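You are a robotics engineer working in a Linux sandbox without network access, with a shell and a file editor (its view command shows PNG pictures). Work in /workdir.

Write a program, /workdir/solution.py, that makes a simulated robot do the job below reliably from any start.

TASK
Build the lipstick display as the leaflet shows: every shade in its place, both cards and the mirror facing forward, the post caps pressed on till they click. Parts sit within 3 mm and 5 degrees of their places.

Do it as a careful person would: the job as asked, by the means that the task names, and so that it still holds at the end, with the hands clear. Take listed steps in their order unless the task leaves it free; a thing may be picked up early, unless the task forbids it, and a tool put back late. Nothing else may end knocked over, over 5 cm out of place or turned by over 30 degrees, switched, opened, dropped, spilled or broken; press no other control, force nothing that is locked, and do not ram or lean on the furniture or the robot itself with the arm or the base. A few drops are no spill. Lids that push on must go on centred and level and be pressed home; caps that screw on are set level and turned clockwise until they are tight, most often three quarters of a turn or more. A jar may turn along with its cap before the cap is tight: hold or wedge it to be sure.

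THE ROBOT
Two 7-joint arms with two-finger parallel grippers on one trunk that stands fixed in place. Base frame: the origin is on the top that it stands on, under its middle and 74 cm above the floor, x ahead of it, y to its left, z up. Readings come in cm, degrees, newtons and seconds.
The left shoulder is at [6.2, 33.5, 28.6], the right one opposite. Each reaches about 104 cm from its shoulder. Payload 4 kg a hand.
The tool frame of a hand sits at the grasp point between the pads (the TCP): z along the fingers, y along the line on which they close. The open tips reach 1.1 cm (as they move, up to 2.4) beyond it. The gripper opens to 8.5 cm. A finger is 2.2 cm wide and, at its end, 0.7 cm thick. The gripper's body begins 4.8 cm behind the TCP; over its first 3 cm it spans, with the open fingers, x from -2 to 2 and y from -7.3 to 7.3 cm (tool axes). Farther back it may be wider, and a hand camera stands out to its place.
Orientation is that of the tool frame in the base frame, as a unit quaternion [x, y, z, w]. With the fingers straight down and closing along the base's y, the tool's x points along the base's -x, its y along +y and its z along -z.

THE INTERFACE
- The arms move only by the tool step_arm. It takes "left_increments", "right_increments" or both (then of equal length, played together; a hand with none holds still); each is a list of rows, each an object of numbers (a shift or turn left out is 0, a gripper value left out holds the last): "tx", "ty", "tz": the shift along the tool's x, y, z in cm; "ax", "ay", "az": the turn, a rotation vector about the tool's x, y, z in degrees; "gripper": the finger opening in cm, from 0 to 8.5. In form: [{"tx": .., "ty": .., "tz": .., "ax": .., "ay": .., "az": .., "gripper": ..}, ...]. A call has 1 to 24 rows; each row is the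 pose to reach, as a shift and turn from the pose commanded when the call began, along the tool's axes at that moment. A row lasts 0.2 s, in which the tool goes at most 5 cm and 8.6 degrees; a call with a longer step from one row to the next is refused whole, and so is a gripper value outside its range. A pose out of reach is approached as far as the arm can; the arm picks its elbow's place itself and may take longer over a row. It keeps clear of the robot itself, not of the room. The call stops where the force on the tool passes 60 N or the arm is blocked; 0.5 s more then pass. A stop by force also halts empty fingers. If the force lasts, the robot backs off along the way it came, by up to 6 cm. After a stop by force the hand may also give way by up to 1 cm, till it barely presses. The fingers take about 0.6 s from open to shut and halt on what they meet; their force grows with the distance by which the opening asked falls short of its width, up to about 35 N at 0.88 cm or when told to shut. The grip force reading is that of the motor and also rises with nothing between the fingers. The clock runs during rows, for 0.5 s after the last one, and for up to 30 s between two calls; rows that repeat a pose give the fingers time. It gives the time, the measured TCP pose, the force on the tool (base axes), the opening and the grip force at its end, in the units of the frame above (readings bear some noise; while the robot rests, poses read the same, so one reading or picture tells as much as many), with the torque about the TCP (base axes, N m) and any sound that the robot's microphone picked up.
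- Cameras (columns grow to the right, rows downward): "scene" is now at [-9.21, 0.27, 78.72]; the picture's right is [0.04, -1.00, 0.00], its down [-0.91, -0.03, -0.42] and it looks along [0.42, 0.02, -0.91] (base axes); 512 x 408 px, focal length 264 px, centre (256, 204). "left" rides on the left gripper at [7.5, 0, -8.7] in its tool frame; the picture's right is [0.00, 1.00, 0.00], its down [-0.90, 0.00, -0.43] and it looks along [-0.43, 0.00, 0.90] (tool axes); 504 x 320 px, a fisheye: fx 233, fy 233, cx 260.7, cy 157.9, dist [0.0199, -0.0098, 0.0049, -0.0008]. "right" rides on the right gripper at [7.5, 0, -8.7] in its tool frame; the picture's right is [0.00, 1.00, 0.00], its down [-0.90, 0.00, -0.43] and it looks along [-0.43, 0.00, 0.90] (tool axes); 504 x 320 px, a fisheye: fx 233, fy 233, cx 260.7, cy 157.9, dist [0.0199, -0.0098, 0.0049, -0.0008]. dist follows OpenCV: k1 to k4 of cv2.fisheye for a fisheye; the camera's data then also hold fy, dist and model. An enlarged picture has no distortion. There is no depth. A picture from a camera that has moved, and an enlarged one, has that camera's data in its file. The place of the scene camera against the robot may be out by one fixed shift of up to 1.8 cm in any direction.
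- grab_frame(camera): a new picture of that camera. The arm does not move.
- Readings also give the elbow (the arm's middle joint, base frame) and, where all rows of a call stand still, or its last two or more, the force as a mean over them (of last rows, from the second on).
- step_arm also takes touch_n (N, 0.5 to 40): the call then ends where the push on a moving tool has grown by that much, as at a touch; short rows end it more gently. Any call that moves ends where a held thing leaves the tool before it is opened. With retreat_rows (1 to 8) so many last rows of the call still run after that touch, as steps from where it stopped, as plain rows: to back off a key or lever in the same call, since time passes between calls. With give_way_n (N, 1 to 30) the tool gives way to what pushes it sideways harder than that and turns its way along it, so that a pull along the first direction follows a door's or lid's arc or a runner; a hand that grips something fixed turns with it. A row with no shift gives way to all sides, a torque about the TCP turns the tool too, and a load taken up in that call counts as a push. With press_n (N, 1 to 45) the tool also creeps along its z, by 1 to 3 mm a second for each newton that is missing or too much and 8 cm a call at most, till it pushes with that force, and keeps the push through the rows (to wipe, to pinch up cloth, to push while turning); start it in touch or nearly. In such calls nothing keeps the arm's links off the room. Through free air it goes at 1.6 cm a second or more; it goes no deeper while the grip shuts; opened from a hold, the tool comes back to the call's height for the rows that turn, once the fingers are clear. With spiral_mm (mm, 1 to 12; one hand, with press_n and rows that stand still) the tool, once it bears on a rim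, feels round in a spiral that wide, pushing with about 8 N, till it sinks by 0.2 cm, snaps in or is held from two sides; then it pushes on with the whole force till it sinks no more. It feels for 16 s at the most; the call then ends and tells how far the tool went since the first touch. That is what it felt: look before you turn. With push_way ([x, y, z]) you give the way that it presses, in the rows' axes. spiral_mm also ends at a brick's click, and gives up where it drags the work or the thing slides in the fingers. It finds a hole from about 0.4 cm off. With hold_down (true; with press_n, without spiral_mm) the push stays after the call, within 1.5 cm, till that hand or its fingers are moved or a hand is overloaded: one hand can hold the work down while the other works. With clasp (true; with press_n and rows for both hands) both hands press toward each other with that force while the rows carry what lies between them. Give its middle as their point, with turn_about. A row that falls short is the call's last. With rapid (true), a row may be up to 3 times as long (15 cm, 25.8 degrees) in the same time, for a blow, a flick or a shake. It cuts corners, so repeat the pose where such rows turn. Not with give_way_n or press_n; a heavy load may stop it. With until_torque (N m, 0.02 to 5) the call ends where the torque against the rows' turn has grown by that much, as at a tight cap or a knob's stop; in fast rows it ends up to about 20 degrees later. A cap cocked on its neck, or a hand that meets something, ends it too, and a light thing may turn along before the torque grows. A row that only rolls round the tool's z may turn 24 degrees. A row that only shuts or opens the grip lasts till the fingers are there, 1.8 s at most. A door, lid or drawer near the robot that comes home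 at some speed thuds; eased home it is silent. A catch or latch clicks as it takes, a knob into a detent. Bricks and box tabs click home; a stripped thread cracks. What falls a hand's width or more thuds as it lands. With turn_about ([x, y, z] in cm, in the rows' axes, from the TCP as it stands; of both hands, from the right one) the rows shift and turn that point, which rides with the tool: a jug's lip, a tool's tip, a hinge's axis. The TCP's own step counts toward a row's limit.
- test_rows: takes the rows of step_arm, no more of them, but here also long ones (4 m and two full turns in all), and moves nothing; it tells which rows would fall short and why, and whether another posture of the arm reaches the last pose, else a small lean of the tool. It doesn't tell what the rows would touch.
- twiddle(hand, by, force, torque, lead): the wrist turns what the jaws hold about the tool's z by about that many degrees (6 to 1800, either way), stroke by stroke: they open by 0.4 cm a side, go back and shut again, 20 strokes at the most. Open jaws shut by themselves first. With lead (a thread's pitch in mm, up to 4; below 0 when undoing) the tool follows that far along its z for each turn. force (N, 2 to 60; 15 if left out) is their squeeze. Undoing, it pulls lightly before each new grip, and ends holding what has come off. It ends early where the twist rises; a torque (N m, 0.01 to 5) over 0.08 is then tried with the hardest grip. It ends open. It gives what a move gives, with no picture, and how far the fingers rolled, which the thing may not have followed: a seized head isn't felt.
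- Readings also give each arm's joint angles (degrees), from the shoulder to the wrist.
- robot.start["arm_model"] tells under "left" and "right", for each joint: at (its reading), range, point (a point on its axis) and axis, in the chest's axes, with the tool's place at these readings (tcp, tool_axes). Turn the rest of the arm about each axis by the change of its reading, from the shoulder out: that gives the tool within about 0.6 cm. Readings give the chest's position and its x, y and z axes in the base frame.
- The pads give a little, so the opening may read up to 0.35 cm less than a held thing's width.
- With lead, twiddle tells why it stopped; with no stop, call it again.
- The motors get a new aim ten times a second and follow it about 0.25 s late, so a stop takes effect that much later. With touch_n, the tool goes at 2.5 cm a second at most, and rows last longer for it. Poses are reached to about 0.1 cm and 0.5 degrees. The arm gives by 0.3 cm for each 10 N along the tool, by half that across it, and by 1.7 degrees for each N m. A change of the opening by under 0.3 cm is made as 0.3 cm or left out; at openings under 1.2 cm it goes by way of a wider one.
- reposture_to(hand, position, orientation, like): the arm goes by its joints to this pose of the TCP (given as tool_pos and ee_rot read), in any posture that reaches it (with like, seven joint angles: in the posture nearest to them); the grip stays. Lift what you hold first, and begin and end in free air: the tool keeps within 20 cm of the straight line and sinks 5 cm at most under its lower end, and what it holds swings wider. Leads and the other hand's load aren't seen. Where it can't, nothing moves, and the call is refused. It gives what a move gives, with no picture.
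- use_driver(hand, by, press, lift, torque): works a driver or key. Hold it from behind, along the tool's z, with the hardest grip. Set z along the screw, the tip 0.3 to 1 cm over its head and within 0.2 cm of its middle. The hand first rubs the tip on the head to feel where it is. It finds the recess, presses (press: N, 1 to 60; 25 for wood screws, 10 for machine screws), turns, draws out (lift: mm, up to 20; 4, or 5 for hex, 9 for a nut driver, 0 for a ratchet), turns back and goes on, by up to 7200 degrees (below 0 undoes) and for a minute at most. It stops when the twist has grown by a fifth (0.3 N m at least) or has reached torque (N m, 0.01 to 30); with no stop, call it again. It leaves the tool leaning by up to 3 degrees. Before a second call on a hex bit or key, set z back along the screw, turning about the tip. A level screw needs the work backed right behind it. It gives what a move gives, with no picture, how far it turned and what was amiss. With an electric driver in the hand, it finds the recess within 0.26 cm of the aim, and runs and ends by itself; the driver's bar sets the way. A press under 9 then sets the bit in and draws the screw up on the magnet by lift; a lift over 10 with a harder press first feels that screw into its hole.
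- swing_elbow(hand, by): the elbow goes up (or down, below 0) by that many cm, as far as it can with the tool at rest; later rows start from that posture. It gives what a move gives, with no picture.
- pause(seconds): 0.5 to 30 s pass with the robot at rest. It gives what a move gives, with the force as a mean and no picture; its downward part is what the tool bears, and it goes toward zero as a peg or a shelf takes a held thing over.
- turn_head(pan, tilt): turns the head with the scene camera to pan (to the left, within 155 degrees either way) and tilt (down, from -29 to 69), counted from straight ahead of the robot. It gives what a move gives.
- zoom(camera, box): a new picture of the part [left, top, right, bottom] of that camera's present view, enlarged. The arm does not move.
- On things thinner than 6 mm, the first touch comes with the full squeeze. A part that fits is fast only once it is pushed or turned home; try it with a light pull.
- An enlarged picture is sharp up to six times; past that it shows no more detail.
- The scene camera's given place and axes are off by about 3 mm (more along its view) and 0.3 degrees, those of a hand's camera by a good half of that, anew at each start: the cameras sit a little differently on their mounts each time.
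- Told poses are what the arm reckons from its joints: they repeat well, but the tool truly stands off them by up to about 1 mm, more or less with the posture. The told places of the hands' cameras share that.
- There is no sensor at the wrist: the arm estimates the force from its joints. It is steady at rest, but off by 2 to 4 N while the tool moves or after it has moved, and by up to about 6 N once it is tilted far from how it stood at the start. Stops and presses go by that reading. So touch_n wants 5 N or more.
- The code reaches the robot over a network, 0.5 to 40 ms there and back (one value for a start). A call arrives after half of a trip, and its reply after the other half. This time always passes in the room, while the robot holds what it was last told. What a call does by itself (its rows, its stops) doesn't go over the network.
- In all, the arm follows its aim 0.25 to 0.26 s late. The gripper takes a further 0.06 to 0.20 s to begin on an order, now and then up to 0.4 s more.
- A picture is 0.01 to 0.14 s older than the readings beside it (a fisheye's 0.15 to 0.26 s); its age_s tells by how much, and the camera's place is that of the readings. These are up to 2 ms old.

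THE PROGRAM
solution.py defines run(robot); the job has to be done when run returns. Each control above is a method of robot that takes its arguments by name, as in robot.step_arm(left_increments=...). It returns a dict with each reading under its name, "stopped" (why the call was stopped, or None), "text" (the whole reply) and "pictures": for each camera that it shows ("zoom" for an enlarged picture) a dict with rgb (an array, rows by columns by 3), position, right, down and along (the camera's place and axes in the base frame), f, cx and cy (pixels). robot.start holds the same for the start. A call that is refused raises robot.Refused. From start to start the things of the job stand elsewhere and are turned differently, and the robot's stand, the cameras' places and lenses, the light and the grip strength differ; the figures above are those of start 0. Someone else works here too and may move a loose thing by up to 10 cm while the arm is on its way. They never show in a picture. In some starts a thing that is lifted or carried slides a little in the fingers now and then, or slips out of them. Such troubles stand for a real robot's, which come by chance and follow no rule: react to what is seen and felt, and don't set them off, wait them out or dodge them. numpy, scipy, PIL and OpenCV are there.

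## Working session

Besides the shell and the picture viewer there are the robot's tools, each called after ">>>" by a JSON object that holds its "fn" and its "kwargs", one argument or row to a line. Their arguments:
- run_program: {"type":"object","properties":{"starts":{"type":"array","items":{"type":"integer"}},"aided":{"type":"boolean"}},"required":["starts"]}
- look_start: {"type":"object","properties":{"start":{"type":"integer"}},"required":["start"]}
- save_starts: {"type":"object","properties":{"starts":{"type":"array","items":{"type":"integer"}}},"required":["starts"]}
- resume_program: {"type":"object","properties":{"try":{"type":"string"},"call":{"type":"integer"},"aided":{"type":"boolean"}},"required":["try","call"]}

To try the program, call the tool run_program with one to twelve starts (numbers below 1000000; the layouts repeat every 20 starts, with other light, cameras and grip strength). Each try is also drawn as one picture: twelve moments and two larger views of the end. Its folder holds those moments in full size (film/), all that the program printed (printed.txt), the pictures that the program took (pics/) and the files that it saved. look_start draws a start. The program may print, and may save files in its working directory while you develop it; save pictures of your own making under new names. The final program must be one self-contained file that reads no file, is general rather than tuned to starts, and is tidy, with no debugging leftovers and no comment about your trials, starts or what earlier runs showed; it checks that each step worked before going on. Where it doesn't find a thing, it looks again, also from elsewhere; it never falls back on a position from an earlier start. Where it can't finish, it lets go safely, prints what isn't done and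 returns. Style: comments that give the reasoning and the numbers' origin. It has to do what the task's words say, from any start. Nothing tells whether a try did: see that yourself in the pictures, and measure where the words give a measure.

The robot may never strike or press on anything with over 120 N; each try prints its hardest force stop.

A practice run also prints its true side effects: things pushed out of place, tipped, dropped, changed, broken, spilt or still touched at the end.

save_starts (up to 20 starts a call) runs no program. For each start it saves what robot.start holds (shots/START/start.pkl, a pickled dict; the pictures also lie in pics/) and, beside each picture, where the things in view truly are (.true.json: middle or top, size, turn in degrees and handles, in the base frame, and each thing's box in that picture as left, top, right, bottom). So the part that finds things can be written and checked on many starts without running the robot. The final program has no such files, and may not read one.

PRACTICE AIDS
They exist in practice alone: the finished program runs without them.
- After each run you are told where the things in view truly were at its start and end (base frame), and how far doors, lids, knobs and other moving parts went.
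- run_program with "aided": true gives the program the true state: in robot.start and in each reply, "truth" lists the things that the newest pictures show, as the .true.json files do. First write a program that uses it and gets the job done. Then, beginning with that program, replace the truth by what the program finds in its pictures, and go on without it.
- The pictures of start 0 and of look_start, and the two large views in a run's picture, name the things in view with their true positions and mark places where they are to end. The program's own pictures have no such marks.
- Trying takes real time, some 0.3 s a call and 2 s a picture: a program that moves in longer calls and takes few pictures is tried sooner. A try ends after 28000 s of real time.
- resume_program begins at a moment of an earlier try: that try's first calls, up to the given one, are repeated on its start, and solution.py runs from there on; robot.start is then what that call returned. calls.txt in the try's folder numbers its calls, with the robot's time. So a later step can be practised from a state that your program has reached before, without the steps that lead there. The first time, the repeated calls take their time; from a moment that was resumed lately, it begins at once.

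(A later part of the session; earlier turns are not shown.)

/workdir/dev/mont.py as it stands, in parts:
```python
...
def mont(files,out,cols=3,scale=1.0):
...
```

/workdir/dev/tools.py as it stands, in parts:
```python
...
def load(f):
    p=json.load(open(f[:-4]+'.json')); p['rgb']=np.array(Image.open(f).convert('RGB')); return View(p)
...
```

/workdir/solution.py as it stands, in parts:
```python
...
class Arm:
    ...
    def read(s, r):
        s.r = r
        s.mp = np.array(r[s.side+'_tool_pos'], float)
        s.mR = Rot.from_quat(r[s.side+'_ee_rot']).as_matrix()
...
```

View /workdir/tmp/m.png

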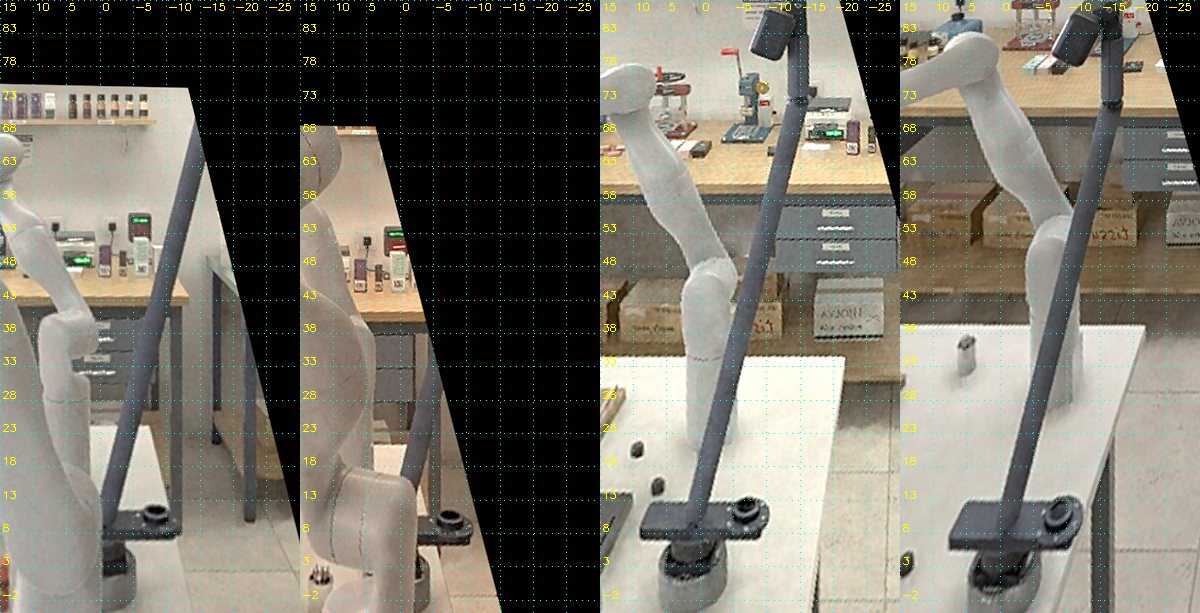

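```bash
cd /workdir; mkdir -p src; cat > src/a_head.py <<'EOF'
"""Builds the lipstick display in the order of its leaflet.

Lengths are in cm, angles in degrees, forces in newtons; places are in the robot's base frame unless said otherwise.
"""
import itertools
from dataclasses import dataclass

import cv2
import numpy as np
from scipy.optimize import least_squares, linear_sum_assignment
from scipy.spatial.transform import Rotation

UP = np.array([0.0, 0.0, 1.0])


class Trouble(Exception):
    """A step did not work; the text says what was seen or felt."""


# ---------------------------------------------------------------------------------------------------------------------
# Poses, as 4 x 4 matrices
# ---------------------------------------------------------------------------------------------------------------------

def pose(place=(0, 0, 0), axes=None):
    result = np.eye(4)
    result[:3, 3] = place
    if axes is not None:
        result[:3, :3] = axes
    return result


def shift(x=0.0, y=0.0, z=0.0):
    return pose((x, y, z))


def turn(x=0.0, y=0.0, z=0.0):
    """The turn by the rotation vector (x, y, z)."""
    return pose(axes=cv2.Rodrigues(np.radians([float(x), float(y), float(z)]))[0])


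def turn_of(frame):
    return Rotation.from_matrix(frame[:3, :3]).as_rotvec(degrees=True)


def inverse(frame):
    return pose(-frame[:3, :3].T @ frame[:3, 3], frame[:3, :3].T)


def carry(frame, points):
    return np.asarray(points, float) @ frame[:3, :3].T + frame[:3, 3]


def yaw_of(frame):
    """The heading of a frame, told by its y axis: that one stays level when a hand pitches."""
    return np.degrees(np.arctan2(-frame[0, 1], frame[1, 1]))


def tilt_of(frame):
    return np.degrees(np.arccos(np.clip(frame[2, 2], -1, 1)))


def wrap(angle, period=360.0):
    return (angle + period / 2) % period - period / 2


def norm(vectors):
    return np.linalg.norm(vectors, axis=-1)


def unit(vectors):
    return vectors / np.maximum(norm(vectors), 1e-9)[..., None]


def fingers_down(yaw=0.0, pitch=0.0):
    """A hand's turn. At yaw 0 its camera is on the robot's side; with pitch above 0 it leans to its camera's side."""
    return turn(z=yaw) @ turn(y=180 - pitch)


def between(start, end, share):
    """The pose that lies this share of the straight way from start to end."""
    result = start @ turn(*turn_of(inverse(start) @ end) * share)
    result[:3, 3] = start[:3, 3] + (end[:3, 3] - start[:3, 3]) * share
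    return result

EOF
cat > src/b_view.py <<'EOF'

# ---------------------------------------------------------------------------------------------------------------------
# Pictures
# ---------------------------------------------------------------------------------------------------------------------

# The hand camera in the tool frame, from the robot's description; its axes are the picture's right, down and along.
CAMERA_MOUNT = pose((7.5, 0, -8.7), np.array([[0, -0.9028, -0.43], [1, 0, 0], [0, -0.43, 0.9028]]))


def camera_pose(picture):
    """The camera's pose as a picture tells it, with the rounded axes made square again."""
    left, _, right = np.linalg.svd(np.array([picture["right"], picture["down"], picture["along"]], float).T)
    return pose(picture["position"], left @ right)


def fisheye_pixels(lens, points):
    """Where points, given in the camera's frame, lie in the plain picture of a hand camera."""
    aside = np.hypot(points[:, 0], points[:, 1]) + 1e-9
    angle = np.arctan2(aside, points[:, 2])
    radius = lens["f"] * angle * (1 + sum(k * angle ** (2 * i + 2) for i, k in enumerate(lens.get("dist", ()))))
    return points[:, :2] * (radius / aside)[:, None] + (lens["cx"], lens["cy"])


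class View:
    """An enlarged picture (these have no distortion) with the poses of its camera and of the hand."""

    def __init__(self, picture, camera, hand, opening):
        self.rgb = np.asarray(picture["rgb"], np.float32)
        self.focal = picture["f"]
        # Pixel centres lie at half numbers in the camera's data and at whole ones in an array.
        self.middle = np.array([picture["cx"], picture["cy"]]) - 0.5
        self.camera, self.hand, self.opening = camera, hand, opening

    @property
    def eye(self):
        return self.camera[:3, 3]

    def pixels(self, points):
        local = (np.asarray(points, float) - self.eye) @ self.camera[:3, :3]
        return self.middle + self.focal * local[..., :2] / np.maximum(local[..., 2:], 1e-3)

    def holds(self, pixels, border=2):
        return np.all((pixels >= border) & (pixels < np.array(self.rgb.shape[1::-1]) - 1 - border), axis=-1)

EOF
cat > src/c_arm.py <<'EOF'

# ---------------------------------------------------------------------------------------------------------------------
# An arm
# ---------------------------------------------------------------------------------------------------------------------

WIDE = 8.5
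ROW_KEYS = ("tx", "ty", "tz", "ax", "ay", "az")
ROWS_A_CALL = 24
# Link lengths, from the joint axes in arm_model.
UPPER_ARM, FOREARM, WRIST_TO_TCP = 42.08, 31.43, 30.95


class Arm:
    """Moves one hand by poses in the base frame and takes its pictures."""

    def __init__(self, robot, side):
        self.robot, self.side = robot, side
        self.lens = robot.start["pictures"][side]
        model = robot.start["arm_model"][side]
        self.shoulder = np.array(robot.start["chest position"]) + (*model["point"][0][:2], model["point"][1][2])
        self.mount = CAMERA_MOUNT       # where the camera truly sits; calibrate() finds it
        self.offset = np.zeros(3)       # from the places that this arm tells to the frame that both arms share
        self.bias = np.zeros(3)         # from the told TCP to the TCP that the told camera place stands for
        self.note(robot.start)
        self.aim = self.pose            # the commanded pose: rows run along its axes

    def note(self, reply):
        self.reply = reply
        self.told = pose(self.reading("tool_pos"), Rotation.from_quat(self.reading("ee_rot")).as_matrix())
        return reply

    def reading(self, name):
        return np.array(self.reply[f"{self.side}_{name}"], float)

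    @property
    def pose(self):
        return shift(*self.offset + self.bias) @ self.told

    @property
    def width(self):
        return float(self.reading("grip_width"))

    def call(self, name, **arguments):
        try:
            return getattr(self.robot, name)(**arguments)
        except self.robot.Refused as refusal:
            raise Trouble(f"{name} was refused: {refusal}") from None

    def rest(self, seconds=0.5):
        return self.note(self.call("pause", seconds=seconds))

    def rows(self, poses, start, grip=None):
        """Rows that take the hand from start through the poses. They count from the commanded pose, so the small gap
        between that and the measured pose is made up for."""
        result = []
        for goal in poses:
            numbers = np.r_[self.aim[:3, :3].T @ (goal[:3, 3] - start[:3, 3]), turn_of(inverse(start) @ goal)]
            result.append(dict(zip(ROW_KEYS, map(float, numbers)), **({} if grip is None else {"gripper": grip})))
        return result

    def follow(self, way, step=4.0, grip=None, **options):
        """Runs straight from pose to pose in rows of at most step cm and 8 degrees; returns the last reply."""
        start, poses = self.pose, []
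        for last, goal in zip([start] + list(way), way):
            count = max(norm(goal[:3, 3] - last[:3, 3]) / step, norm(turn_of(inverse(last) @ goal)) / 8, 1)
            count = int(np.ceil(count - 1e-6))
            poses += [between(last, goal, (i + 1) / count) for i in range(count)]
        for first in range(0, len(poses), ROWS_A_CALL):
            batch = poses[first:first + ROWS_A_CALL]
            rows = self.rows(batch, start, grip)
            self.note(self.call("step_arm", **{f"{self.side}_increments": rows}, **options))
            self.aim = self.aim @ inverse(start) @ batch[-1]
            if norm(turn_of(inverse(self.aim) @ self.pose)) > 1.0:      # twice what the arm's accuracy explains
                self.aim = self.pose
            if self.reply["stopped"]:
                break
            start = batch[-1]
        return self.reply

    def look(self, points):
        """An enlarged picture that holds the points, as far as the camera sees them."""
        pixels = fisheye_pixels(self.lens, carry(inverse(self.pose @ self.mount), points))
        low, high = pixels.min(0), pixels.max(0)
        return self.zoom(*low, *high)

    def zoom(self, *box):
        size = np.array(self.lens["rgb"].shape[1::-1])
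        low, high = np.clip(box[:2], 0, size), np.clip(box[2:], 0, size)
        half = np.maximum(high - low, size[0] / 6) / 2      # more than six times shows no more detail
        middle = np.clip((low + high) / 2, half, size - half)
        box = [int(round(edge)) for edge in (*middle - half, *middle + half)]
        picture = self.call("zoom", camera=self.side, box=box)["pictures"]["zoom"]
        # The camera's data have more digits than the tool's reading, so the hand's pose is taken from them.
        told = camera_pose(picture) @ inverse(CAMERA_MOUNT)
        self.bias = told[:3, 3] - self.told[:3, 3]
        self.told[:3, :3] = told[:3, :3]
        return View(picture, self.pose @ self.mount, self.pose, self.width)

EOF
cat > dev/collect.py <<'EOF'
import pickle
def swing(arm, place, yaw, pitch=0.0):
    S=arm.shoulder; P=arm.pose
    az=lambda p: np.degrees(np.arctan2(p[1]-S[1],p[0]-S[0]))
    q7=arm.reading('joint angles')[6]*(1 if arm.side=='left' else -1)
    rel0=180-q7; y0=yaw_of(P); rel0+=wrap(y0-az(P[:3,3])-rel0)
    dy=(yaw-az(place))%360+az(place)-rel0-az(P[:3,3])
    n=int(abs(dy)//100)+1
    way=[shift(*(P[:3,3]+(np.array(place)-P[:3,3])*(i+1)/n))@fingers_down(y0+dy*(i+1)/n,pitch) for i in range(n)]
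    r=arm.follow(way)
    if r['stopped']: print('STOP',r['stopped'])
class Spy:
    def __init__(s,r): s._r=r; s.truth=[]
    def __getattr__(s,k):
        a=getattr(s._r,k)
        if k!='zoom': return a
        def f(**kw):
            r=a(**kw); s.truth.append(r.get('truth')); return r
        return f
def pack(v): 
    d=dict(v.__dict__); d['rgb']=v.rgb.astype('uint8'); return d
def run(robot):
    robot=Spy(robot)
    L=Arm(robot,'left'); R=Arm(robot,'right')
    for A in (L,R): A.follow([shift(z=36-A.pose[2,3])@A.pose])
    swing(L,[36,30,36],90); R.follow([shift(36,-40,36)@fingers_down(0)]); swing(R,[32,-50,36],270)
    out=[]
    for A,yaw,ys in ((L,90,(-4,12,28,44,60)),(R,270,(-52,-36,-20,-4))):
        for y in ys:
            swing(A,[28,y,36],yaw); A.note(robot.swing_elbow(hand=A.side,by=10)); A.rest()
            for box in ((85,5,265,190),(256,5,436,190)):
                out.append((A.side,pack(A.zoom(*box)),robot.truth[-1]))
    # the leaflet's top view, to see whether its print differs
    pickle.dump(out,open('survey.pkl','wb'))
    swing(R,[20,0,36],270)
    robot.zoom(camera='right',box=[220,0,304,84])
EOF
cat src/a_head.py src/b_view.py src/c_arm.py dev/collect.py > solution.py
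```

```text
(no output)
```

>>> {"fn": "run_program", "kwargs": {
  "starts": [4],
  "aided": true
}}

```text
start 4: the program ran to its end; ended at 50 s after 53 calls; force stops 0; side effects: none; picture: runs/008_start4/film.png
truly, at the start (base frame, cm): grooved post middle [32.0, 35.0, 8.9], turned -90.0 degrees; grooved post middle [32.0, 29.0, 8.9], turned -90.0 degrees; header card middle [36.3, 26.5, 4.0], turned -90.0 degrees; shade strip middle [27.7, 26.5, 2.4], turned -90.0 degrees; round mirror middle [32.0, 19.5, 6.6], turned -90.0 degrees; gloss riser middle [46.7, 13.2, 2.2], turned -72.0 degrees; wand pot middle [8.2, 20.6, 3.4], turned -81.0 degrees; red tester lipstick middle [23.4, -36.1, 3.6], turned -171.0 degrees; orange tester lipstick middle [23.0, -31.7, 3.6], turned -81.0 degrees; pink tester lipstick middle [11.0, -26.0, 3.6], turned 108.0 degrees; purple tester lipstick middle [26.2, -40.5, 3.6], turned 18.0 degrees; beige tester lipstick middle [-3.5, -28.3, 3.6], turned 69.0 degrees; brown tester lipstick middle [21.6, -56.5, 3.6], turned 26.0 degrees; pink tester gloss middle [18.0, -36.8, 3.9], turned -76.0 degrees; orange tester gloss middle [28.8, -48.3, 3.9], turned -121.0 degrees; red tester gloss middle [27.9, -27.7, 3.9], turned -115.0 degrees
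truly, at the end (base frame, cm): grooved post middle [32.0, 35.0, 8.9], turned -90.0 degrees; grooved post middle [32.0, 29.0, 8.9], turned -90.0 degrees; header card middle [36.3, 26.5, 4.0], turned -90.0 degrees; shade strip middle [27.7, 26.5, 2.4], turned -90.0 degrees; round mirror middle [32.0, 19.5, 6.6], turned -90.0 degrees; gloss riser middle [46.7, 13.2, 2.2], turned -72.0 degrees; wand pot middle [8.2, 20.6, 3.4], turned -81.0 degrees; red tester lipstick middle [23.4, -36.1, 3.6], turned -171.0 degrees; orange tester lipstick middle [23.0, -31.7, 3.6], turned -81.0 degrees; pink tester lipstick middle [11.0, -26.0, 3.6], turned 108.0 degrees; purple tester lipstick middle [26.2, -40.5, 3.6], turned 18.0 degrees; beige tester lipstick middle [-3.5, -28.3, 3.6], turned 69.0 degrees; brown tester lipstick middle [21.6, -56.5, 3.6], turned 26.0 degrees; pink tester gloss middle [18.0, -36.8, 3.9], turned -76.0 degrees; orange tester gloss middle [28.8, -48.3, 3.9], turned -121.0 degrees; red tester gloss middle [27.9, -27.7, 3.9], turned -115.0 degrees
```

```bash
cd /workdir; python3 -c "
from dev.tools import *
o=pickle.load(open(sorted(glob.glob('runs/*_start4/survey.pkl'))[-1],'rb'))
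mont([p['rgb'] for s,p,t in o[:6]+o[10:16]],'tmp/m.png',4,.75)
print([(p['focal'],p['middle'].tolist()) for s,p,t in o[:2]])
d={}
for s,p,t in o:
    for x in t or []: d[x['name'],tuple(x['centre'])]=x
for k,x in d.items():
    if 'cap' in k[0] or 'tester' not in k[0] and k[0] not in ('grooved post','header card','shade strip','round mirror','wand pot','gloss riser'): print(x)
"
```

```text
[(433.7, [493.8, 429.3]), (434.2, [10.0, 429.2])]
```

View /workdir/tmp/m.png

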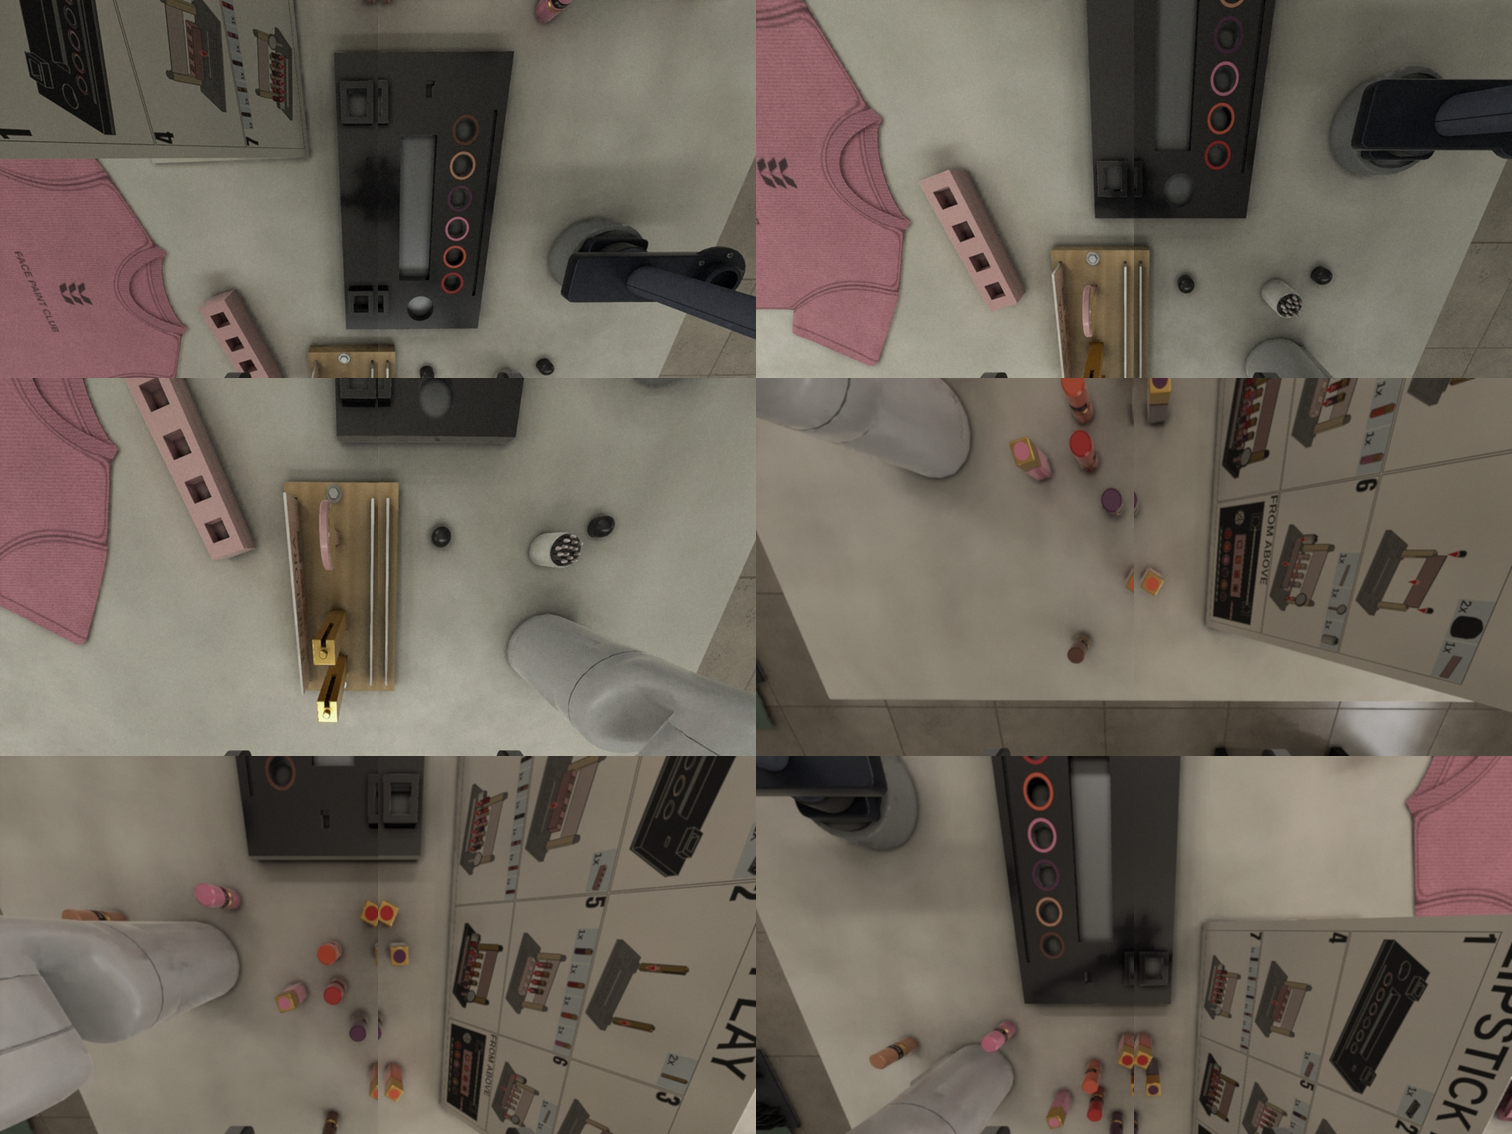

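```bash
cd /workdir; ls . src dev runs; python3 -c "
from dev.tools import *
o=pickle.load(open(sorted(glob.glob('runs/*_start4/survey.pkl'))[-1],'rb'))
for s,p,t in o: print(s,None if t is None else len(t), None if not t else sorted(set(x['name'] for x in t))[:4])
"; ls runs/008_start4/pics | head -8
```

```text
.:
dev
pics
runs
shots
solution.py
src
start0
tmp

dev:
base.py
cal1.py
collect.py
mont.py
tools.py

runs:
002_start1
003_start0
004_start0
005_start0
006_start0
007_start0
007_start4
007_start5
008_start4

src:
a_head.py
b_view.py
c_arm.py
left 16 ['beige tester lipstick', 'brown tester lipstick', 'gloss riser', 'grooved post']
left 16 ['beige tester lipstick', 'brown tester lipstick', 'gloss riser', 'grooved post']
left 16 ['beige tester lipstick', 'brown tester lipstick', 'gloss riser', 'grooved post']
left 16 ['beige tester lipstick', 'brown tester lipstick', 'gloss riser', 'grooved post']
left 16 ['beige tester lipstick', 'brown tester lipstick', 'gloss riser', 'grooved post']
left 16 ['beige tester lipstick', 'brown tester lipstick', 'gloss riser', 'grooved post']
left 16 ['beige tester lipstick', 'brown tester lipstick', 'gloss riser', 'grooved post']
left 16 ['beige tester lipstick', 'brown tester lipstick', 'gloss riser', 'grooved post']
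left 16 ['beige tester lipstick', 'brown tester lipstick', 'gloss riser', 'grooved post']
left 16 ['beige tester lipstick', 'brown tester lipstick', 'gloss riser', 'grooved post']
right 16 ['beige tester lipstick', 'brown tester lipstick', 'gloss riser', 'grooved post']
right 16 ['beige tester lipstick', 'brown tester lipstick', 'gloss riser', 'grooved post']
right 16 ['beige tester lipstick', 'brown tester lipstick', 'gloss riser', 'grooved post']
right 16 ['beige tester lipstick', 'brown tester lipstick', 'gloss riser', 'grooved post']
right 16 ['beige tester lipstick', 'brown tester lipstick', 'gloss riser', 'grooved post']
right 16 ['beige tester lipstick', 'brown tester lipstick', 'gloss riser', 'grooved post']
right 16 ['beige tester lipstick', 'brown tester lipstick', 'gloss riser', 'grooved post']
right 16 ['beige tester lipstick', 'brown tester lipstick', 'gloss riser', 'grooved post']
000_left.json
000_left.png
000_right.json
000_right.png
000_scene.json
000_scene.png
013_zoom.json
013_zoom.png
```

```bash
cd /workdir; python3 - <<'EOF'
s=open('dev/collect.py').read()
s=s.replace("            for box in ((85,5,265,190),(256,5,436,190)):\n                out.append((A.side,pack(A.zoom(*box)),robot.truth[-1]))",
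"            t=robot.grab_frame(camera=A.side).get('truth')\n            for box in ((80,2,272,192),(249,2,441,192)):\n                out.append((A.side,pack(A.zoom(*box)),t))")
s=s[:s.index("    swing(R,[20,0,36],270)")]
open('dev/collect.py','w').write(s)
EOF
cat src/a_head.py src/b_view.py src/c_arm.py dev/collect.py > solution.py; tail -8 solution.py
```

```text
    for A,yaw,ys in ((L,90,(-4,12,28,44,60)),(R,270,(-52,-36,-20,-4))):
        for y in ys:
            swing(A,[28,y,36],yaw); A.note(robot.swing_elbow(hand=A.side,by=10)); A.rest()
            t=robot.grab_frame(camera=A.side).get('truth')
            for box in ((80,2,272,192),(249,2,441,192)):
                out.append((A.side,pack(A.zoom(*box)),t))
    # the leaflet's top view, to see whether its print differs
    pickle.dump(out,open('survey.pkl','wb'))
```

>>> {"fn": "run_program", "kwargs": {
  "starts": [0,1,2,3,4,5,6,7,8,9],
  "aided": true
}}

```text
start 0: the program ran to its end; ended at 50 s after 60 calls; force stops 0; side effects: none; picture: runs/009_start0/film.png
truly, at the start (base frame, cm): grooved post middle [42.0, 40.0, 8.9], turned -90.0 degrees; grooved post middle [42.0, 34.0, 8.9], turned -90.0 degrees; header card middle [46.3, 31.5, 4.0], turned -90.0 degrees; shade strip middle [37.7, 31.5, 2.4], turned -90.0 degrees; round mirror middle [42.0, 24.5, 6.6], turned -90.0 degrees; gloss riser middle [26.3, 33.0, 2.2], turned -62.0 degrees; wand pot middle [20.1, 47.5, 3.4], turned -1.0 degrees; red tester lipstick middle [8.1, -17.9, 3.6], turned -90.0 degrees; orange tester lipstick middle [23.0, -48.4, 3.6], turned -11.0 degrees; pink tester lipstick middle [7.7, -13.1, 3.6], turned 119.0 degrees; purple tester lipstick middle [27.7, -35.3, 3.6], turned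 53.0 degrees; beige tester lipstick middle [20.1, -11.9, 3.6], turned -122.0 degrees; brown tester lipstick middle [22.9, -41.2, 3.6], turned -136.0 degrees; pink tester gloss middle [36.9, -38.8, 3.9], turned -94.0 degrees; orange tester gloss middle [41.7, -37.3, 3.9], turned -79.0 degrees; red tester gloss middle [36.6, -23.8, 3.9], turned -63.0 degrees
truly, at the end (base frame, cm): grooved post middle [42.0, 40.0, 8.9], turned -90.0 degrees; grooved post middle [42.0, 34.0, 8.9], turned -90.0 degrees; header card middle [46.3, 31.5, 4.0], turned -90.0 degrees; shade strip middle [37.7, 31.5, 2.4], turned -90.0 degrees; round mirror middle [42.0, 24.5, 6.6], turned -90.0 degrees; gloss riser middle [26.3, 33.0, 2.2], turned -62.0 degrees; wand pot middle [20.1, 47.5, 3.4], turned -1.0 degrees; red tester lipstick middle [8.1, -17.9, 3.6], turned -90.0 degrees; orange tester lipstick middle [23.0, -48.4, 3.6], turned -11.0 degrees; pink tester lipstick middle [7.7, -13.1, 3.6], turned 119.0 degrees; purple tester lipstick middle [27.7, -35.3, 3.6], turned 53.0 degrees; beige tester lipstick middle [20.1, -11.9, 3.6], turned -122.0 degrees; brown tester lipstick middle [22.9, -41.2, 3.6], turned -136.0 degrees; pink tester gloss middle [36.9, -38.8, 3.9], turned -94.0 degrees; orange tester gloss middle [41.7, -37.3, 3.9], turned -79.0 degrees; red tester gloss middle [36.6, -23.8, 3.9], turned -63.0 degrees

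start 1: the program ran to its end; ended at 43 s after 59 calls; force stops 0; side effects: none; picture: runs/009_start1/film.png
truly, at the start (base frame, cm): grooved post middle [42.0, 30.0, 8.9], turned -90.0 degrees; grooved post middle [42.0, 24.0, 8.9], turned -90.0 degrees; header card middle [46.3, 21.5, 4.0], turned -90.0 degrees; shade strip middle [37.7, 21.5, 2.4], turned -90.0 degrees; round mirror middle [42.0, 14.5, 6.6], turned -90.0 degrees; gloss riser middle [55.8, 22.2, 2.2], turned 84.0 degrees; wand pot middle [26.1, 37.3, 3.4], turned 42.0 degrees; red tester lipstick middle [33.7, -49.2, 3.6], turned -38.0 degrees; orange tester lipstick middle [24.6, -31.0, 3.6], turned -23.0 degrees; pink tester lipstick middle [17.6, -28.1, 3.6], turned -87.0 degrees; purple tester lipstick middle [18.8, -20.1, 3.6], turned -133.0 degrees; beige tester lipstick middle [38.2, -58.0, 3.6], turned 172.0 degrees; brown tester lipstick middle [14.0, -10.9, 3.6], turned 2.0 degrees; pink tester gloss middle [38.9, -44.5, 3.9], turned -117.0 degrees; orange tester gloss middle [27.8, -47.4, 3.9], turned -89.0 degrees; red tester gloss middle [41.5, -36.5, 3.9], turned -107.0 degrees
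truly, at the end (base frame, cm): grooved post middle [42.0, 30.0, 8.9], turned -90.0 degrees; grooved post middle [42.0, 24.0, 8.9], turned -90.0 degrees; header card middle [46.3, 21.5, 4.0], turned -90.0 degrees; shade strip middle [37.7, 21.5, 2.4], turned -90.0 degrees; round mirror middle [42.0, 14.5, 6.6], turned -90.0 degrees; gloss riser middle [55.8, 22.2, 2.2], turned 84.0 degrees; wand pot middle [26.1, 37.3, 3.4], turned 42.0 degrees; red tester lipstick middle [33.7, -49.2, 3.6], turned -38.0 degrees; orange tester lipstick middle [24.6, -31.0, 3.6], turned -23.0 degrees; pink tester lipstick middle [17.6, -28.1, 3.6], turned -87.0 degrees; purple tester lipstick middle [18.8, -20.1, 3.6], turned -133.0 degrees; beige tester lipstick middle [38.2, -58.0, 3.6], turned 172.0 degrees; brown tester lipstick middle [14.0, -10.9, 3.6], turned 2.0 degrees; pink tester gloss middle [38.9, -44.5, 3.9], turned -117.0 degrees; orange tester gloss middle [27.8, -47.4, 3.9], turned -89.0 degrees; red tester gloss middle [41.5, -36.5, 3.9], turned -107.0 degrees

start 2: the program ran to its end; ended at 47 s after 59 calls; force stops 0; side effects: none; picture: runs/009_start2/film.png
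truly, at the start (base frame, cm): grooved post middle [37.0, 35.0, 8.9], turned -90.0 degrees; grooved post middle [37.0, 29.0, 8.9], turned -90.0 degrees; header card middle [41.3, 26.5, 4.0], turned -90.0 degrees; shade strip middle [32.7, 26.5, 2.4], turned -90.0 degrees; round mirror middle [37.0, 19.5, 6.6], turned -90.0 degrees; gloss riser middle [25.9, 20.4, 2.2], turned -90.0 degrees; wand pot middle [14.2, -13.3, 3.4], turned -45.0 degrees; red tester lipstick middle [3.7, -12.1, 3.6], turned -13.0 degrees; orange tester lipstick middle [42.9, -2.8, 3.6], turned -5.0 degrees; pink tester lipstick middle [39.8, -60.1, 3.6], turned -128.0 degrees; purple tester lipstick middle [25.1, -30.9, 3.6], turned -168.0 degrees; beige tester lipstick middle [30.8, -51.2, 3.6], turned -6.0 degrees; brown tester lipstick middle [16.1, -31.9, 3.6], turned 88.0 degrees; pink tester gloss middle [26.3, -46.6, 3.9], turned -85.0 degrees; orange tester gloss middle [39.6, -38.5, 3.9], turned -110.0 degrees; red tester gloss middle [32.1, -30.1, 3.9], turned -79.0 degrees
truly, at the end (base frame, cm): grooved post middle [37.0, 35.0, 8.9], turned -90.0 degrees; grooved post middle [37.0, 29.0, 8.9], turned -90.0 degrees; header card middle [41.3, 26.5, 4.0], turned -90.0 degrees; shade strip middle [32.7, 26.5, 2.4], turned -90.0 degrees; round mirror middle [37.0, 19.5, 6.6], turned -90.0 degrees; gloss riser middle [25.9, 20.4, 2.2], turned -90.0 degrees; wand pot middle [14.2, -13.3, 3.4], turned -45.0 degrees; red tester lipstick middle [3.7, -12.1, 3.6], turned -13.0 degrees; orange tester lipstick middle [42.9, -2.8, 3.6], turned -5.0 degrees; pink tester lipstick middle [39.8, -60.1, 3.6], turned -128.0 degrees; purple tester lipstick middle [25.1, -30.9, 3.6], turned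 -168.0 degrees; beige tester lipstick middle [30.8, -51.2, 3.6], turned -6.0 degrees; brown tester lipstick middle [16.1, -31.9, 3.6], turned 88.0 degrees; pink tester gloss middle [26.3, -46.6, 3.9], turned -85.0 degrees; orange tester gloss middle [39.6, -38.5, 3.9], turned -110.0 degrees; red tester gloss middle [32.1, -30.1, 3.9], turned -79.0 degrees

start 3: the program ran to its end; ended at 48 s after 59 calls; force stops 0; side effects: none; picture: runs/009_start3/film.png
truly, at the start (base frame, cm): grooved post middle [42.0, 40.0, 8.9], turned -90.0 degrees; grooved post middle [42.0, 34.0, 8.9], turned -90.0 degrees; header card middle [46.3, 31.5, 4.0], turned -90.0 degrees; shade strip middle [37.7, 31.5, 2.4], turned -90.0 degrees; round mirror middle [42.0, 24.5, 6.6], turned -90.0 degrees; gloss riser middle [27.8, 35.4, 2.2], turned 88.0 degrees; wand pot middle [17.9, 32.0, 3.4], turned 167.0 degrees; red tester lipstick middle [50.6, 12.6, 3.6], turned -42.0 degrees; orange tester lipstick middle [28.0, -26.6, 3.6], turned 126.0 degrees; pink tester lipstick middle [18.0, -23.4, 3.6], turned 10.0 degrees; purple tester lipstick middle [26.7, -21.9, 3.6], turned 179.0 degrees; beige tester lipstick middle [37.6, -46.3, 3.6], turned 0.0 degrees; brown tester lipstick middle [20.1, -7.7, 3.6], turned 84.0 degrees; pink tester gloss middle [32.0, -31.7, 3.9], turned -93.0 degrees; orange tester gloss middle [34.3, -36.7, 3.9], turned -68.0 degrees; red tester gloss middle [38.7, -20.8, 3.9], turned -86.0 degrees
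truly, at the end (base frame, cm): grooved post middle [42.0, 40.0, 8.9], turned -90.0 degrees; grooved post middle [42.0, 34.0, 8.9], turned -90.0 degrees; header card middle [46.3, 31.5, 4.0], turned -90.0 degrees; shade strip middle [37.7, 31.5, 2.4], turned -90.0 degrees; round mirror middle [42.0, 24.5, 6.6], turned -90.0 degrees; gloss riser middle [27.8, 35.4, 2.2], turned 88.0 degrees; wand pot middle [17.9, 32.0, 3.4], turned 167.0 degrees; red tester lipstick middle [50.6, 12.6, 3.6], turned -42.0 degrees; orange tester lipstick middle [28.0, -26.6, 3.6], turned 126.0 degrees; pink tester lipstick middle [18.0, -23.4, 3.6], turned 10.0 degrees; purple tester lipstick middle [26.7, -21.9, 3.6], turned 179.0 degrees; beige tester lipstick middle [37.6, -46.3, 3.6], turned 0.0 degrees; brown tester lipstick middle [20.1, -7.7, 3.6], turned 84.0 degrees; pink tester gloss middle [32.0, -31.7, 3.9], turned -93.0 degrees; orange tester gloss middle [34.3, -36.7, 3.9], turned -68.0 degrees; red tester gloss middle [38.7, -20.8, 3.9], turned -86.0 degrees

start 4: the program ran to its end; ended at 49 s after 60 calls; force stops 0; side effects: none; picture: runs/009_start4/film.png
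truly, at the start (base frame, cm): grooved post middle [32.0, 35.0, 8.9], turned -90.0 degrees; grooved post middle [32.0, 29.0, 8.9], turned -90.0 degrees; header card middle [36.3, 26.5, 4.0], turned -90.0 degrees; shade strip middle [27.7, 26.5, 2.4], turned -90.0 degrees; round mirror middle [32.0, 19.5, 6.6], turned -90.0 degrees; gloss riser middle [46.7, 13.2, 2.2], turned -72.0 degrees; wand pot middle [8.2, 20.6, 3.4], turned -81.0 degrees; red tester lipstick middle [23.4, -36.1, 3.6], turned -171.0 degrees; orange tester lipstick middle [23.0, -31.7, 3.6], turned -81.0 degrees; pink tester lipstick middle [11.0, -26.0, 3.6], turned 108.0 degrees; purple tester lipstick middle [26.2, -40.5, 3.6], turned 18.0 degrees; beige tester lipstick middle [-3.5, -28.3, 3.6], turned 69.0 degrees; brown tester lipstick middle [21.6, -56.5, 3.6], turned 26.0 degrees; pink tester gloss middle [18.0, -36.8, 3.9], turned -76.0 degrees; orange tester gloss middle [28.8, -48.3, 3.9], turned -121.0 degrees; red tester gloss middle [27.9, -27.7, 3.9], turned -115.0 degrees
truly, at the end (base frame, cm): grooved post middle [32.0, 35.0, 8.9], turned -90.0 degrees; grooved post middle [32.0, 29.0, 8.9], turned -90.0 degrees; header card middle [36.3, 26.5, 4.0], turned -90.0 degrees; shade strip middle [27.7, 26.5, 2.4], turned -90.0 degrees; round mirror middle [32.0, 19.5, 6.6], turned -90.0 degrees; gloss riser middle [46.7, 13.2, 2.2], turned -72.0 degrees; wand pot middle [8.2, 20.6, 3.4], turned -81.0 degrees; red tester lipstick middle [23.4, -36.1, 3.6], turned -171.0 degrees; orange tester lipstick middle [23.0, -31.7, 3.6], turned -81.0 degrees; pink tester lipstick middle [11.0, -26.0, 3.6], turned 108.0 degrees; purple tester lipstick middle [26.2, -40.5, 3.6], turned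 18.0 degrees; beige tester lipstick middle [-3.5, -28.3, 3.6], turned 69.0 degrees; brown tester lipstick middle [21.6, -56.5, 3.6], turned 26.0 degrees; pink tester gloss middle [18.0, -36.8, 3.9], turned -76.0 degrees; orange tester gloss middle [28.8, -48.3, 3.9], turned -121.0 degrees; red tester gloss middle [27.9, -27.7, 3.9], turned -115.0 degrees

start 5: the program ran to its end; ended at 51 s after 60 calls; force stops 0; side effects: none; picture: runs/009_start5/film.png
truly, at the start (base frame, cm): grooved post middle [42.0, 60.0, 8.9], turned -90.0 degrees; grooved post middle [42.0, 54.0, 8.9], turned -90.0 degrees; header card middle [46.3, 51.5, 4.0], turned -90.0 degrees; shade strip middle [37.7, 51.5, 2.4], turned -90.0 degrees; round mirror middle [42.0, 44.5, 6.6], turned -90.0 degrees; gloss riser middle [18.3, 67.0, 2.2], turned 136.0 degrees; wand pot middle [27.2, 44.0, 3.4], turned 89.0 degrees; red tester lipstick middle [46.7, 26.9, 3.6], turned 51.0 degrees; orange tester lipstick middle [19.3, 24.0, 3.6], turned -165.0 degrees; pink tester lipstick middle [21.8, -14.1, 3.6], turned 5.0 degrees; purple tester lipstick middle [21.1, -0.1, 3.6], turned 21.0 degrees; beige tester lipstick middle [19.2, -29.3, 3.6], turned 44.0 degrees; brown tester lipstick middle [15.9, 19.0, 3.6], turned 107.0 degrees; pink tester gloss middle [46.2, -4.5, 3.9], turned -71.0 degrees; orange tester gloss middle [28.8, -23.8, 3.9], turned -58.0 degrees; red tester gloss middle [36.4, -8.4, 3.9], turned -107.0 degrees
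truly, at the end (base frame, cm): grooved post middle [42.0, 60.0, 8.9], turned -90.0 degrees; grooved post middle [42.0, 54.0, 8.9], turned -90.0 degrees; header card middle [46.3, 51.5, 4.0], turned -90.0 degrees; shade strip middle [37.7, 51.5, 2.4], turned -90.0 degrees; round mirror middle [42.0, 44.5, 6.6], turned -90.0 degrees; gloss riser middle [18.3, 67.0, 2.2], turned 136.0 degrees; wand pot middle [27.2, 44.0, 3.4], turned 89.0 degrees; red tester lipstick middle [46.7, 26.9, 3.6], turned 51.0 degrees; orange tester lipstick middle [19.3, 24.0, 3.6], turned -165.0 degrees; pink tester lipstick middle [21.8, -14.1, 3.6], turned 5.0 degrees; purple tester lipstick middle [21.1, -0.1, 3.6], turned 21.0 degrees; beige tester lipstick middle [19.2, -29.3, 3.6], turned 44.0 degrees; brown tester lipstick middle [15.9, 19.0, 3.6], turned 107.0 degrees; pink tester gloss middle [46.2, -4.5, 3.9], turned -71.0 degrees; orange tester gloss middle [28.8, -23.8, 3.9], turned -58.0 degrees; red tester gloss middle [36.4, -8.4, 3.9], turned -107.0 degrees

start 6: the program ran to its end; ended at 46 s after 59 calls; force stops 0; side effects: none; picture: runs/009_start6/film.png
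truly, at the start (base frame, cm): grooved post middle [37.0, 40.0, 8.9], turned -90.0 degrees; grooved post middle [37.0, 34.0, 8.9], turned -90.0 degrees; header card middle [41.3, 31.5, 4.0], turned -90.0 degrees; shade strip middle [32.7, 31.5, 2.4], turned -90.0 degrees; round mirror middle [37.0, 24.5, 6.6], turned -90.0 degrees; gloss riser middle [16.9, 49.0, 2.2], turned -5.0 degrees; wand pot middle [10.1, 6.7, 3.4], turned 119.0 degrees; red tester lipstick middle [40.4, -7.8, 3.6], turned 140.0 degrees; orange tester lipstick middle [14.8, -4.2, 3.6], turned 10.0 degrees; pink tester lipstick middle [16.5, -32.5, 3.6], turned 102.0 degrees; purple tester lipstick middle [30.2, -44.8, 3.6], turned -60.0 degrees; beige tester lipstick middle [22.5, -44.8, 3.6], turned -169.0 degrees; brown tester lipstick middle [14.8, -15.1, 3.6], turned 57.0 degrees; pink tester gloss middle [27.3, -32.3, 3.9], turned -75.0 degrees; orange tester gloss middle [39.6, -36.8, 3.9], turned -104.0 degrees; red tester gloss middle [32.8, -26.1, 3.9], turned -122.0 degrees
truly, at the end (base frame, cm): grooved post middle [37.0, 40.0, 8.9], turned -90.0 degrees; grooved post middle [37.0, 34.0, 8.9], turned -90.0 degrees; header card middle [41.3, 31.5, 4.0], turned -90.0 degrees; shade strip middle [32.7, 31.5, 2.4], turned -90.0 degrees; round mirror middle [37.0, 24.5, 6.6], turned -90.0 degrees; gloss riser middle [16.9, 49.0, 2.2], turned -5.0 degrees; wand pot middle [10.1, 6.7, 3.4], turned 119.0 degrees; red tester lipstick middle [40.4, -7.8, 3.6], turned 140.0 degrees; orange tester lipstick middle [14.8, -4.2, 3.6], turned 10.0 degrees; pink tester lipstick middle [16.5, -32.5, 3.6], turned 102.0 degrees; purple tester lipstick middle [30.2, -44.8, 3.6], turned -60.0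 degrees; beige tester lipstick middle [22.5, -44.8, 3.6], turned -169.0 degrees; brown tester lipstick middle [14.8, -15.1, 3.6], turned 57.0 degrees; pink tester gloss middle [27.3, -32.3, 3.9], turned -75.0 degrees; orange tester gloss middle [39.6, -36.8, 3.9], turned -104.0 degrees; red tester gloss middle [32.8, -26.1, 3.9], turned -122.0 degrees

start 7: the program ran to its end; ended at 45 s after 59 calls; force stops 0; side effects: none; picture: runs/009_start7/film.png
truly, at the start (base frame, cm): grooved post middle [37.0, 45.0, 8.9], turned -90.0 degrees; grooved post middle [37.0, 39.0, 8.9], turned -90.0 degrees; header card middle [41.3, 36.5, 4.0], turned -90.0 degrees; shade strip middle [32.7, 36.5, 2.4], turned -90.0 degrees; round mirror middle [37.0, 29.5, 6.6], turned -90.0 degrees; gloss riser middle [22.3, 38.7, 2.2], turned -86.0 degrees; wand pot middle [49.3, 28.5, 3.4], turned -174.0 degrees; red tester lipstick middle [12.7, -2.9, 3.6], turned -72.0 degrees; orange tester lipstick middle [20.1, -27.1, 3.6], turned 93.0 degrees; pink tester lipstick middle [23.7, -38.1, 3.6], turned -97.0 degrees; purple tester lipstick middle [20.0, -22.5, 3.6], turned 142.0 degrees; beige tester lipstick middle [29.8, -20.2, 3.6], turned -179.0 degrees; brown tester lipstick middle [18.6, -41.5, 3.6], turned 144.0 degrees; pink tester gloss middle [24.8, -31.6, 3.9], turned -91.0 degrees; orange tester gloss middle [30.2, -26.3, 3.9], turned -74.0 degrees; red tester gloss middle [37.8, -20.2, 3.9], turned -114.0 degrees
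truly, at the end (base frame, cm): grooved post middle [37.0, 45.0, 8.9], turned -90.0 degrees; grooved post middle [37.0, 39.0, 8.9], turned -90.0 degrees; header card middle [41.3, 36.5, 4.0], turned -90.0 degrees; shade strip middle [32.7, 36.5, 2.4], turned -90.0 degrees; round mirror middle [37.0, 29.5, 6.6], turned -90.0 degrees; gloss riser middle [22.3, 38.7, 2.2], turned -86.0 degrees; wand pot middle [49.3, 28.5, 3.4], turned -174.0 degrees; red tester lipstick middle [12.7, -2.9, 3.6], turned -72.0 degrees; orange tester lipstick middle [20.1, -27.1, 3.6], turned 93.0 degrees; pink tester lipstick middle [23.7, -38.1, 3.6], turned -97.0 degrees; purple tester lipstick middle [20.0, -22.5, 3.6], turned 142.0 degrees; beige tester lipstick middle [29.8, -20.2, 3.6], turned -179.0 degrees; brown tester lipstick middle [18.6, -41.5, 3.6], turned 144.0 degrees; pink tester gloss middle [24.8, -31.6, 3.9], turned -91.0 degrees; orange tester gloss middle [30.2, -26.3, 3.9], turned -74.0 degrees; red tester gloss middle [37.8, -20.2, 3.9], turned -114.0 degrees

start 8: the program ran to its end; ended at 47 s after 59 calls; force stops 0; side effects: none; picture: runs/009_start8/film.png
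truly, at the start (base frame, cm): grooved post middle [42.0, 40.0, 8.9], turned -90.0 degrees; grooved post middle [42.0, 34.0, 8.9], turned -90.0 degrees; header card middle [46.3, 31.5, 4.0], turned -90.0 degrees; shade strip middle [37.7, 31.5, 2.4], turned -90.0 degrees; round mirror middle [42.0, 24.5, 6.6], turned -90.0 degrees; gloss riser middle [57.3, 22.7, 2.2], turned 114.0 degrees; wand pot middle [58.2, 40.1, 3.4], turned 5.0 degrees; red tester lipstick middle [15.8, -36.1, 3.6], turned -93.0 degrees; orange tester lipstick middle [53.7, -10.3, 3.6], turned 170.0 degrees; pink tester lipstick middle [17.5, -11.8, 3.6], turned -37.0 degrees; purple tester lipstick middle [34.1, -47.3, 3.6], turned 110.0 degrees; beige tester lipstick middle [10.7, -45.9, 3.6], turned 8.0 degrees; brown tester lipstick middle [53.3, 0.0, 3.6], turned 62.0 degrees; pink tester gloss middle [31.3, -25.5, 3.9], turned -109.0 degrees; orange tester gloss middle [28.4, -33.8, 3.9], turned -76.0 degrees; red tester gloss middle [35.2, -22.5, 3.9], turned -85.0 degrees
truly, at the end (base frame, cm): grooved post middle [42.0, 40.0, 8.9], turned -90.0 degrees; grooved post middle [42.0, 34.0, 8.9], turned -90.0 degrees; header card middle [46.3, 31.5, 4.0], turned -90.0 degrees; shade strip middle [37.7, 31.5, 2.4], turned -90.0 degrees; round mirror middle [42.0, 24.5, 6.6], turned -90.0 degrees; gloss riser middle [57.3, 22.7, 2.2], turned 114.0 degrees; wand pot middle [58.2, 40.1, 3.4], turned 5.0 degrees; red tester lipstick middle [15.8, -36.1, 3.6], turned -93.0 degrees; orange tester lipstick middle [53.7, -10.3, 3.6], turned 170.0 degrees; pink tester lipstick middle [17.5, -11.8, 3.6], turned -37.0 degrees; purple tester lipstick middle [34.1, -47.3, 3.6], turned 110.0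 degrees; beige tester lipstick middle [10.7, -45.9, 3.6], turned 8.0 degrees; brown tester lipstick middle [53.3, 0.0, 3.6], turned 62.0 degrees; pink tester gloss middle [31.3, -25.5, 3.9], turned -109.0 degrees; orange tester gloss middle [28.4, -33.8, 3.9], turned -76.0 degrees; red tester gloss middle [35.2, -22.5, 3.9], turned -85.0 degrees

start 9: the program ran to its end; ended at 44 s after 59 calls; force stops 0; side effects: none; picture: runs/009_start9/film.png
truly, at the start (base frame, cm): grooved post middle [37.0, 35.0, 8.9], turned -90.0 degrees; grooved post middle [37.0, 29.0, 8.9], turned -90.0 degrees; header card middle [41.3, 26.5, 4.0], turned -90.0 degrees; shade strip middle [32.7, 26.5, 2.4], turned -90.0 degrees; round mirror middle [37.0, 19.5, 6.6], turned -90.0 degrees; gloss riser middle [11.1, 20.9, 2.2], turned -157.0 degrees; wand pot middle [47.4, 25.4, 3.4], turned -76.0 degrees; red tester lipstick middle [48.7, -10.9, 3.6], turned -50.0 degrees; orange tester lipstick middle [11.8, -3.5, 3.6], turned -123.0 degrees; pink tester lipstick middle [13.7, -27.4, 3.6], turned 43.0 degrees; purple tester lipstick middle [23.4, -46.3, 3.6], turned 13.0 degrees; beige tester lipstick middle [15.1, -44.7, 3.6], turned -1.0 degrees; brown tester lipstick middle [27.7, -36.1, 3.6], turned 11.0 degrees; pink tester gloss middle [36.9, -43.1, 3.9], turned -54.0 degrees; orange tester gloss middle [26.5, -41.7, 3.9], turned -74.0 degrees; red tester gloss middle [39.9, -16.0, 3.9], turned -57.0 degrees
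truly, at the end (base frame, cm): grooved post middle [37.0, 35.0, 8.9], turned -90.0 degrees; grooved post middle [37.0, 29.0, 8.9], turned -90.0 degrees; header card middle [41.3, 26.5, 4.0], turned -90.0 degrees; shade strip middle [32.7, 26.5, 2.4], turned -90.0 degrees; round mirror middle [37.0, 19.5, 6.6], turned -90.0 degrees; gloss riser middle [11.1, 20.9, 2.2], turned -157.0 degrees; wand pot middle [47.4, 25.4, 3.4], turned -76.0 degrees; red tester lipstick middle [48.7, -10.9, 3.6], turned -50.0 degrees; orange tester lipstick middle [11.8, -3.5, 3.6], turned -123.0 degrees; pink tester lipstick middle [13.7, -27.4, 3.6], turned 43.0 degrees; purple tester lipstick middle [23.4, -46.3, 3.6], turned 13.0 degrees; beige tester lipstick middle [15.1, -44.7, 3.6], turned -1.0 degrees; brown tester lipstick middle [27.7, -36.1, 3.6], turned 11.0 degrees; pink tester gloss middle [36.9, -43.1, 3.9], turned -54.0 degrees; orange tester gloss middle [26.5, -41.7, 3.9], turned -74.0 degrees; red tester gloss middle [39.9, -16.0, 3.9], turned -57.0 degrees
```

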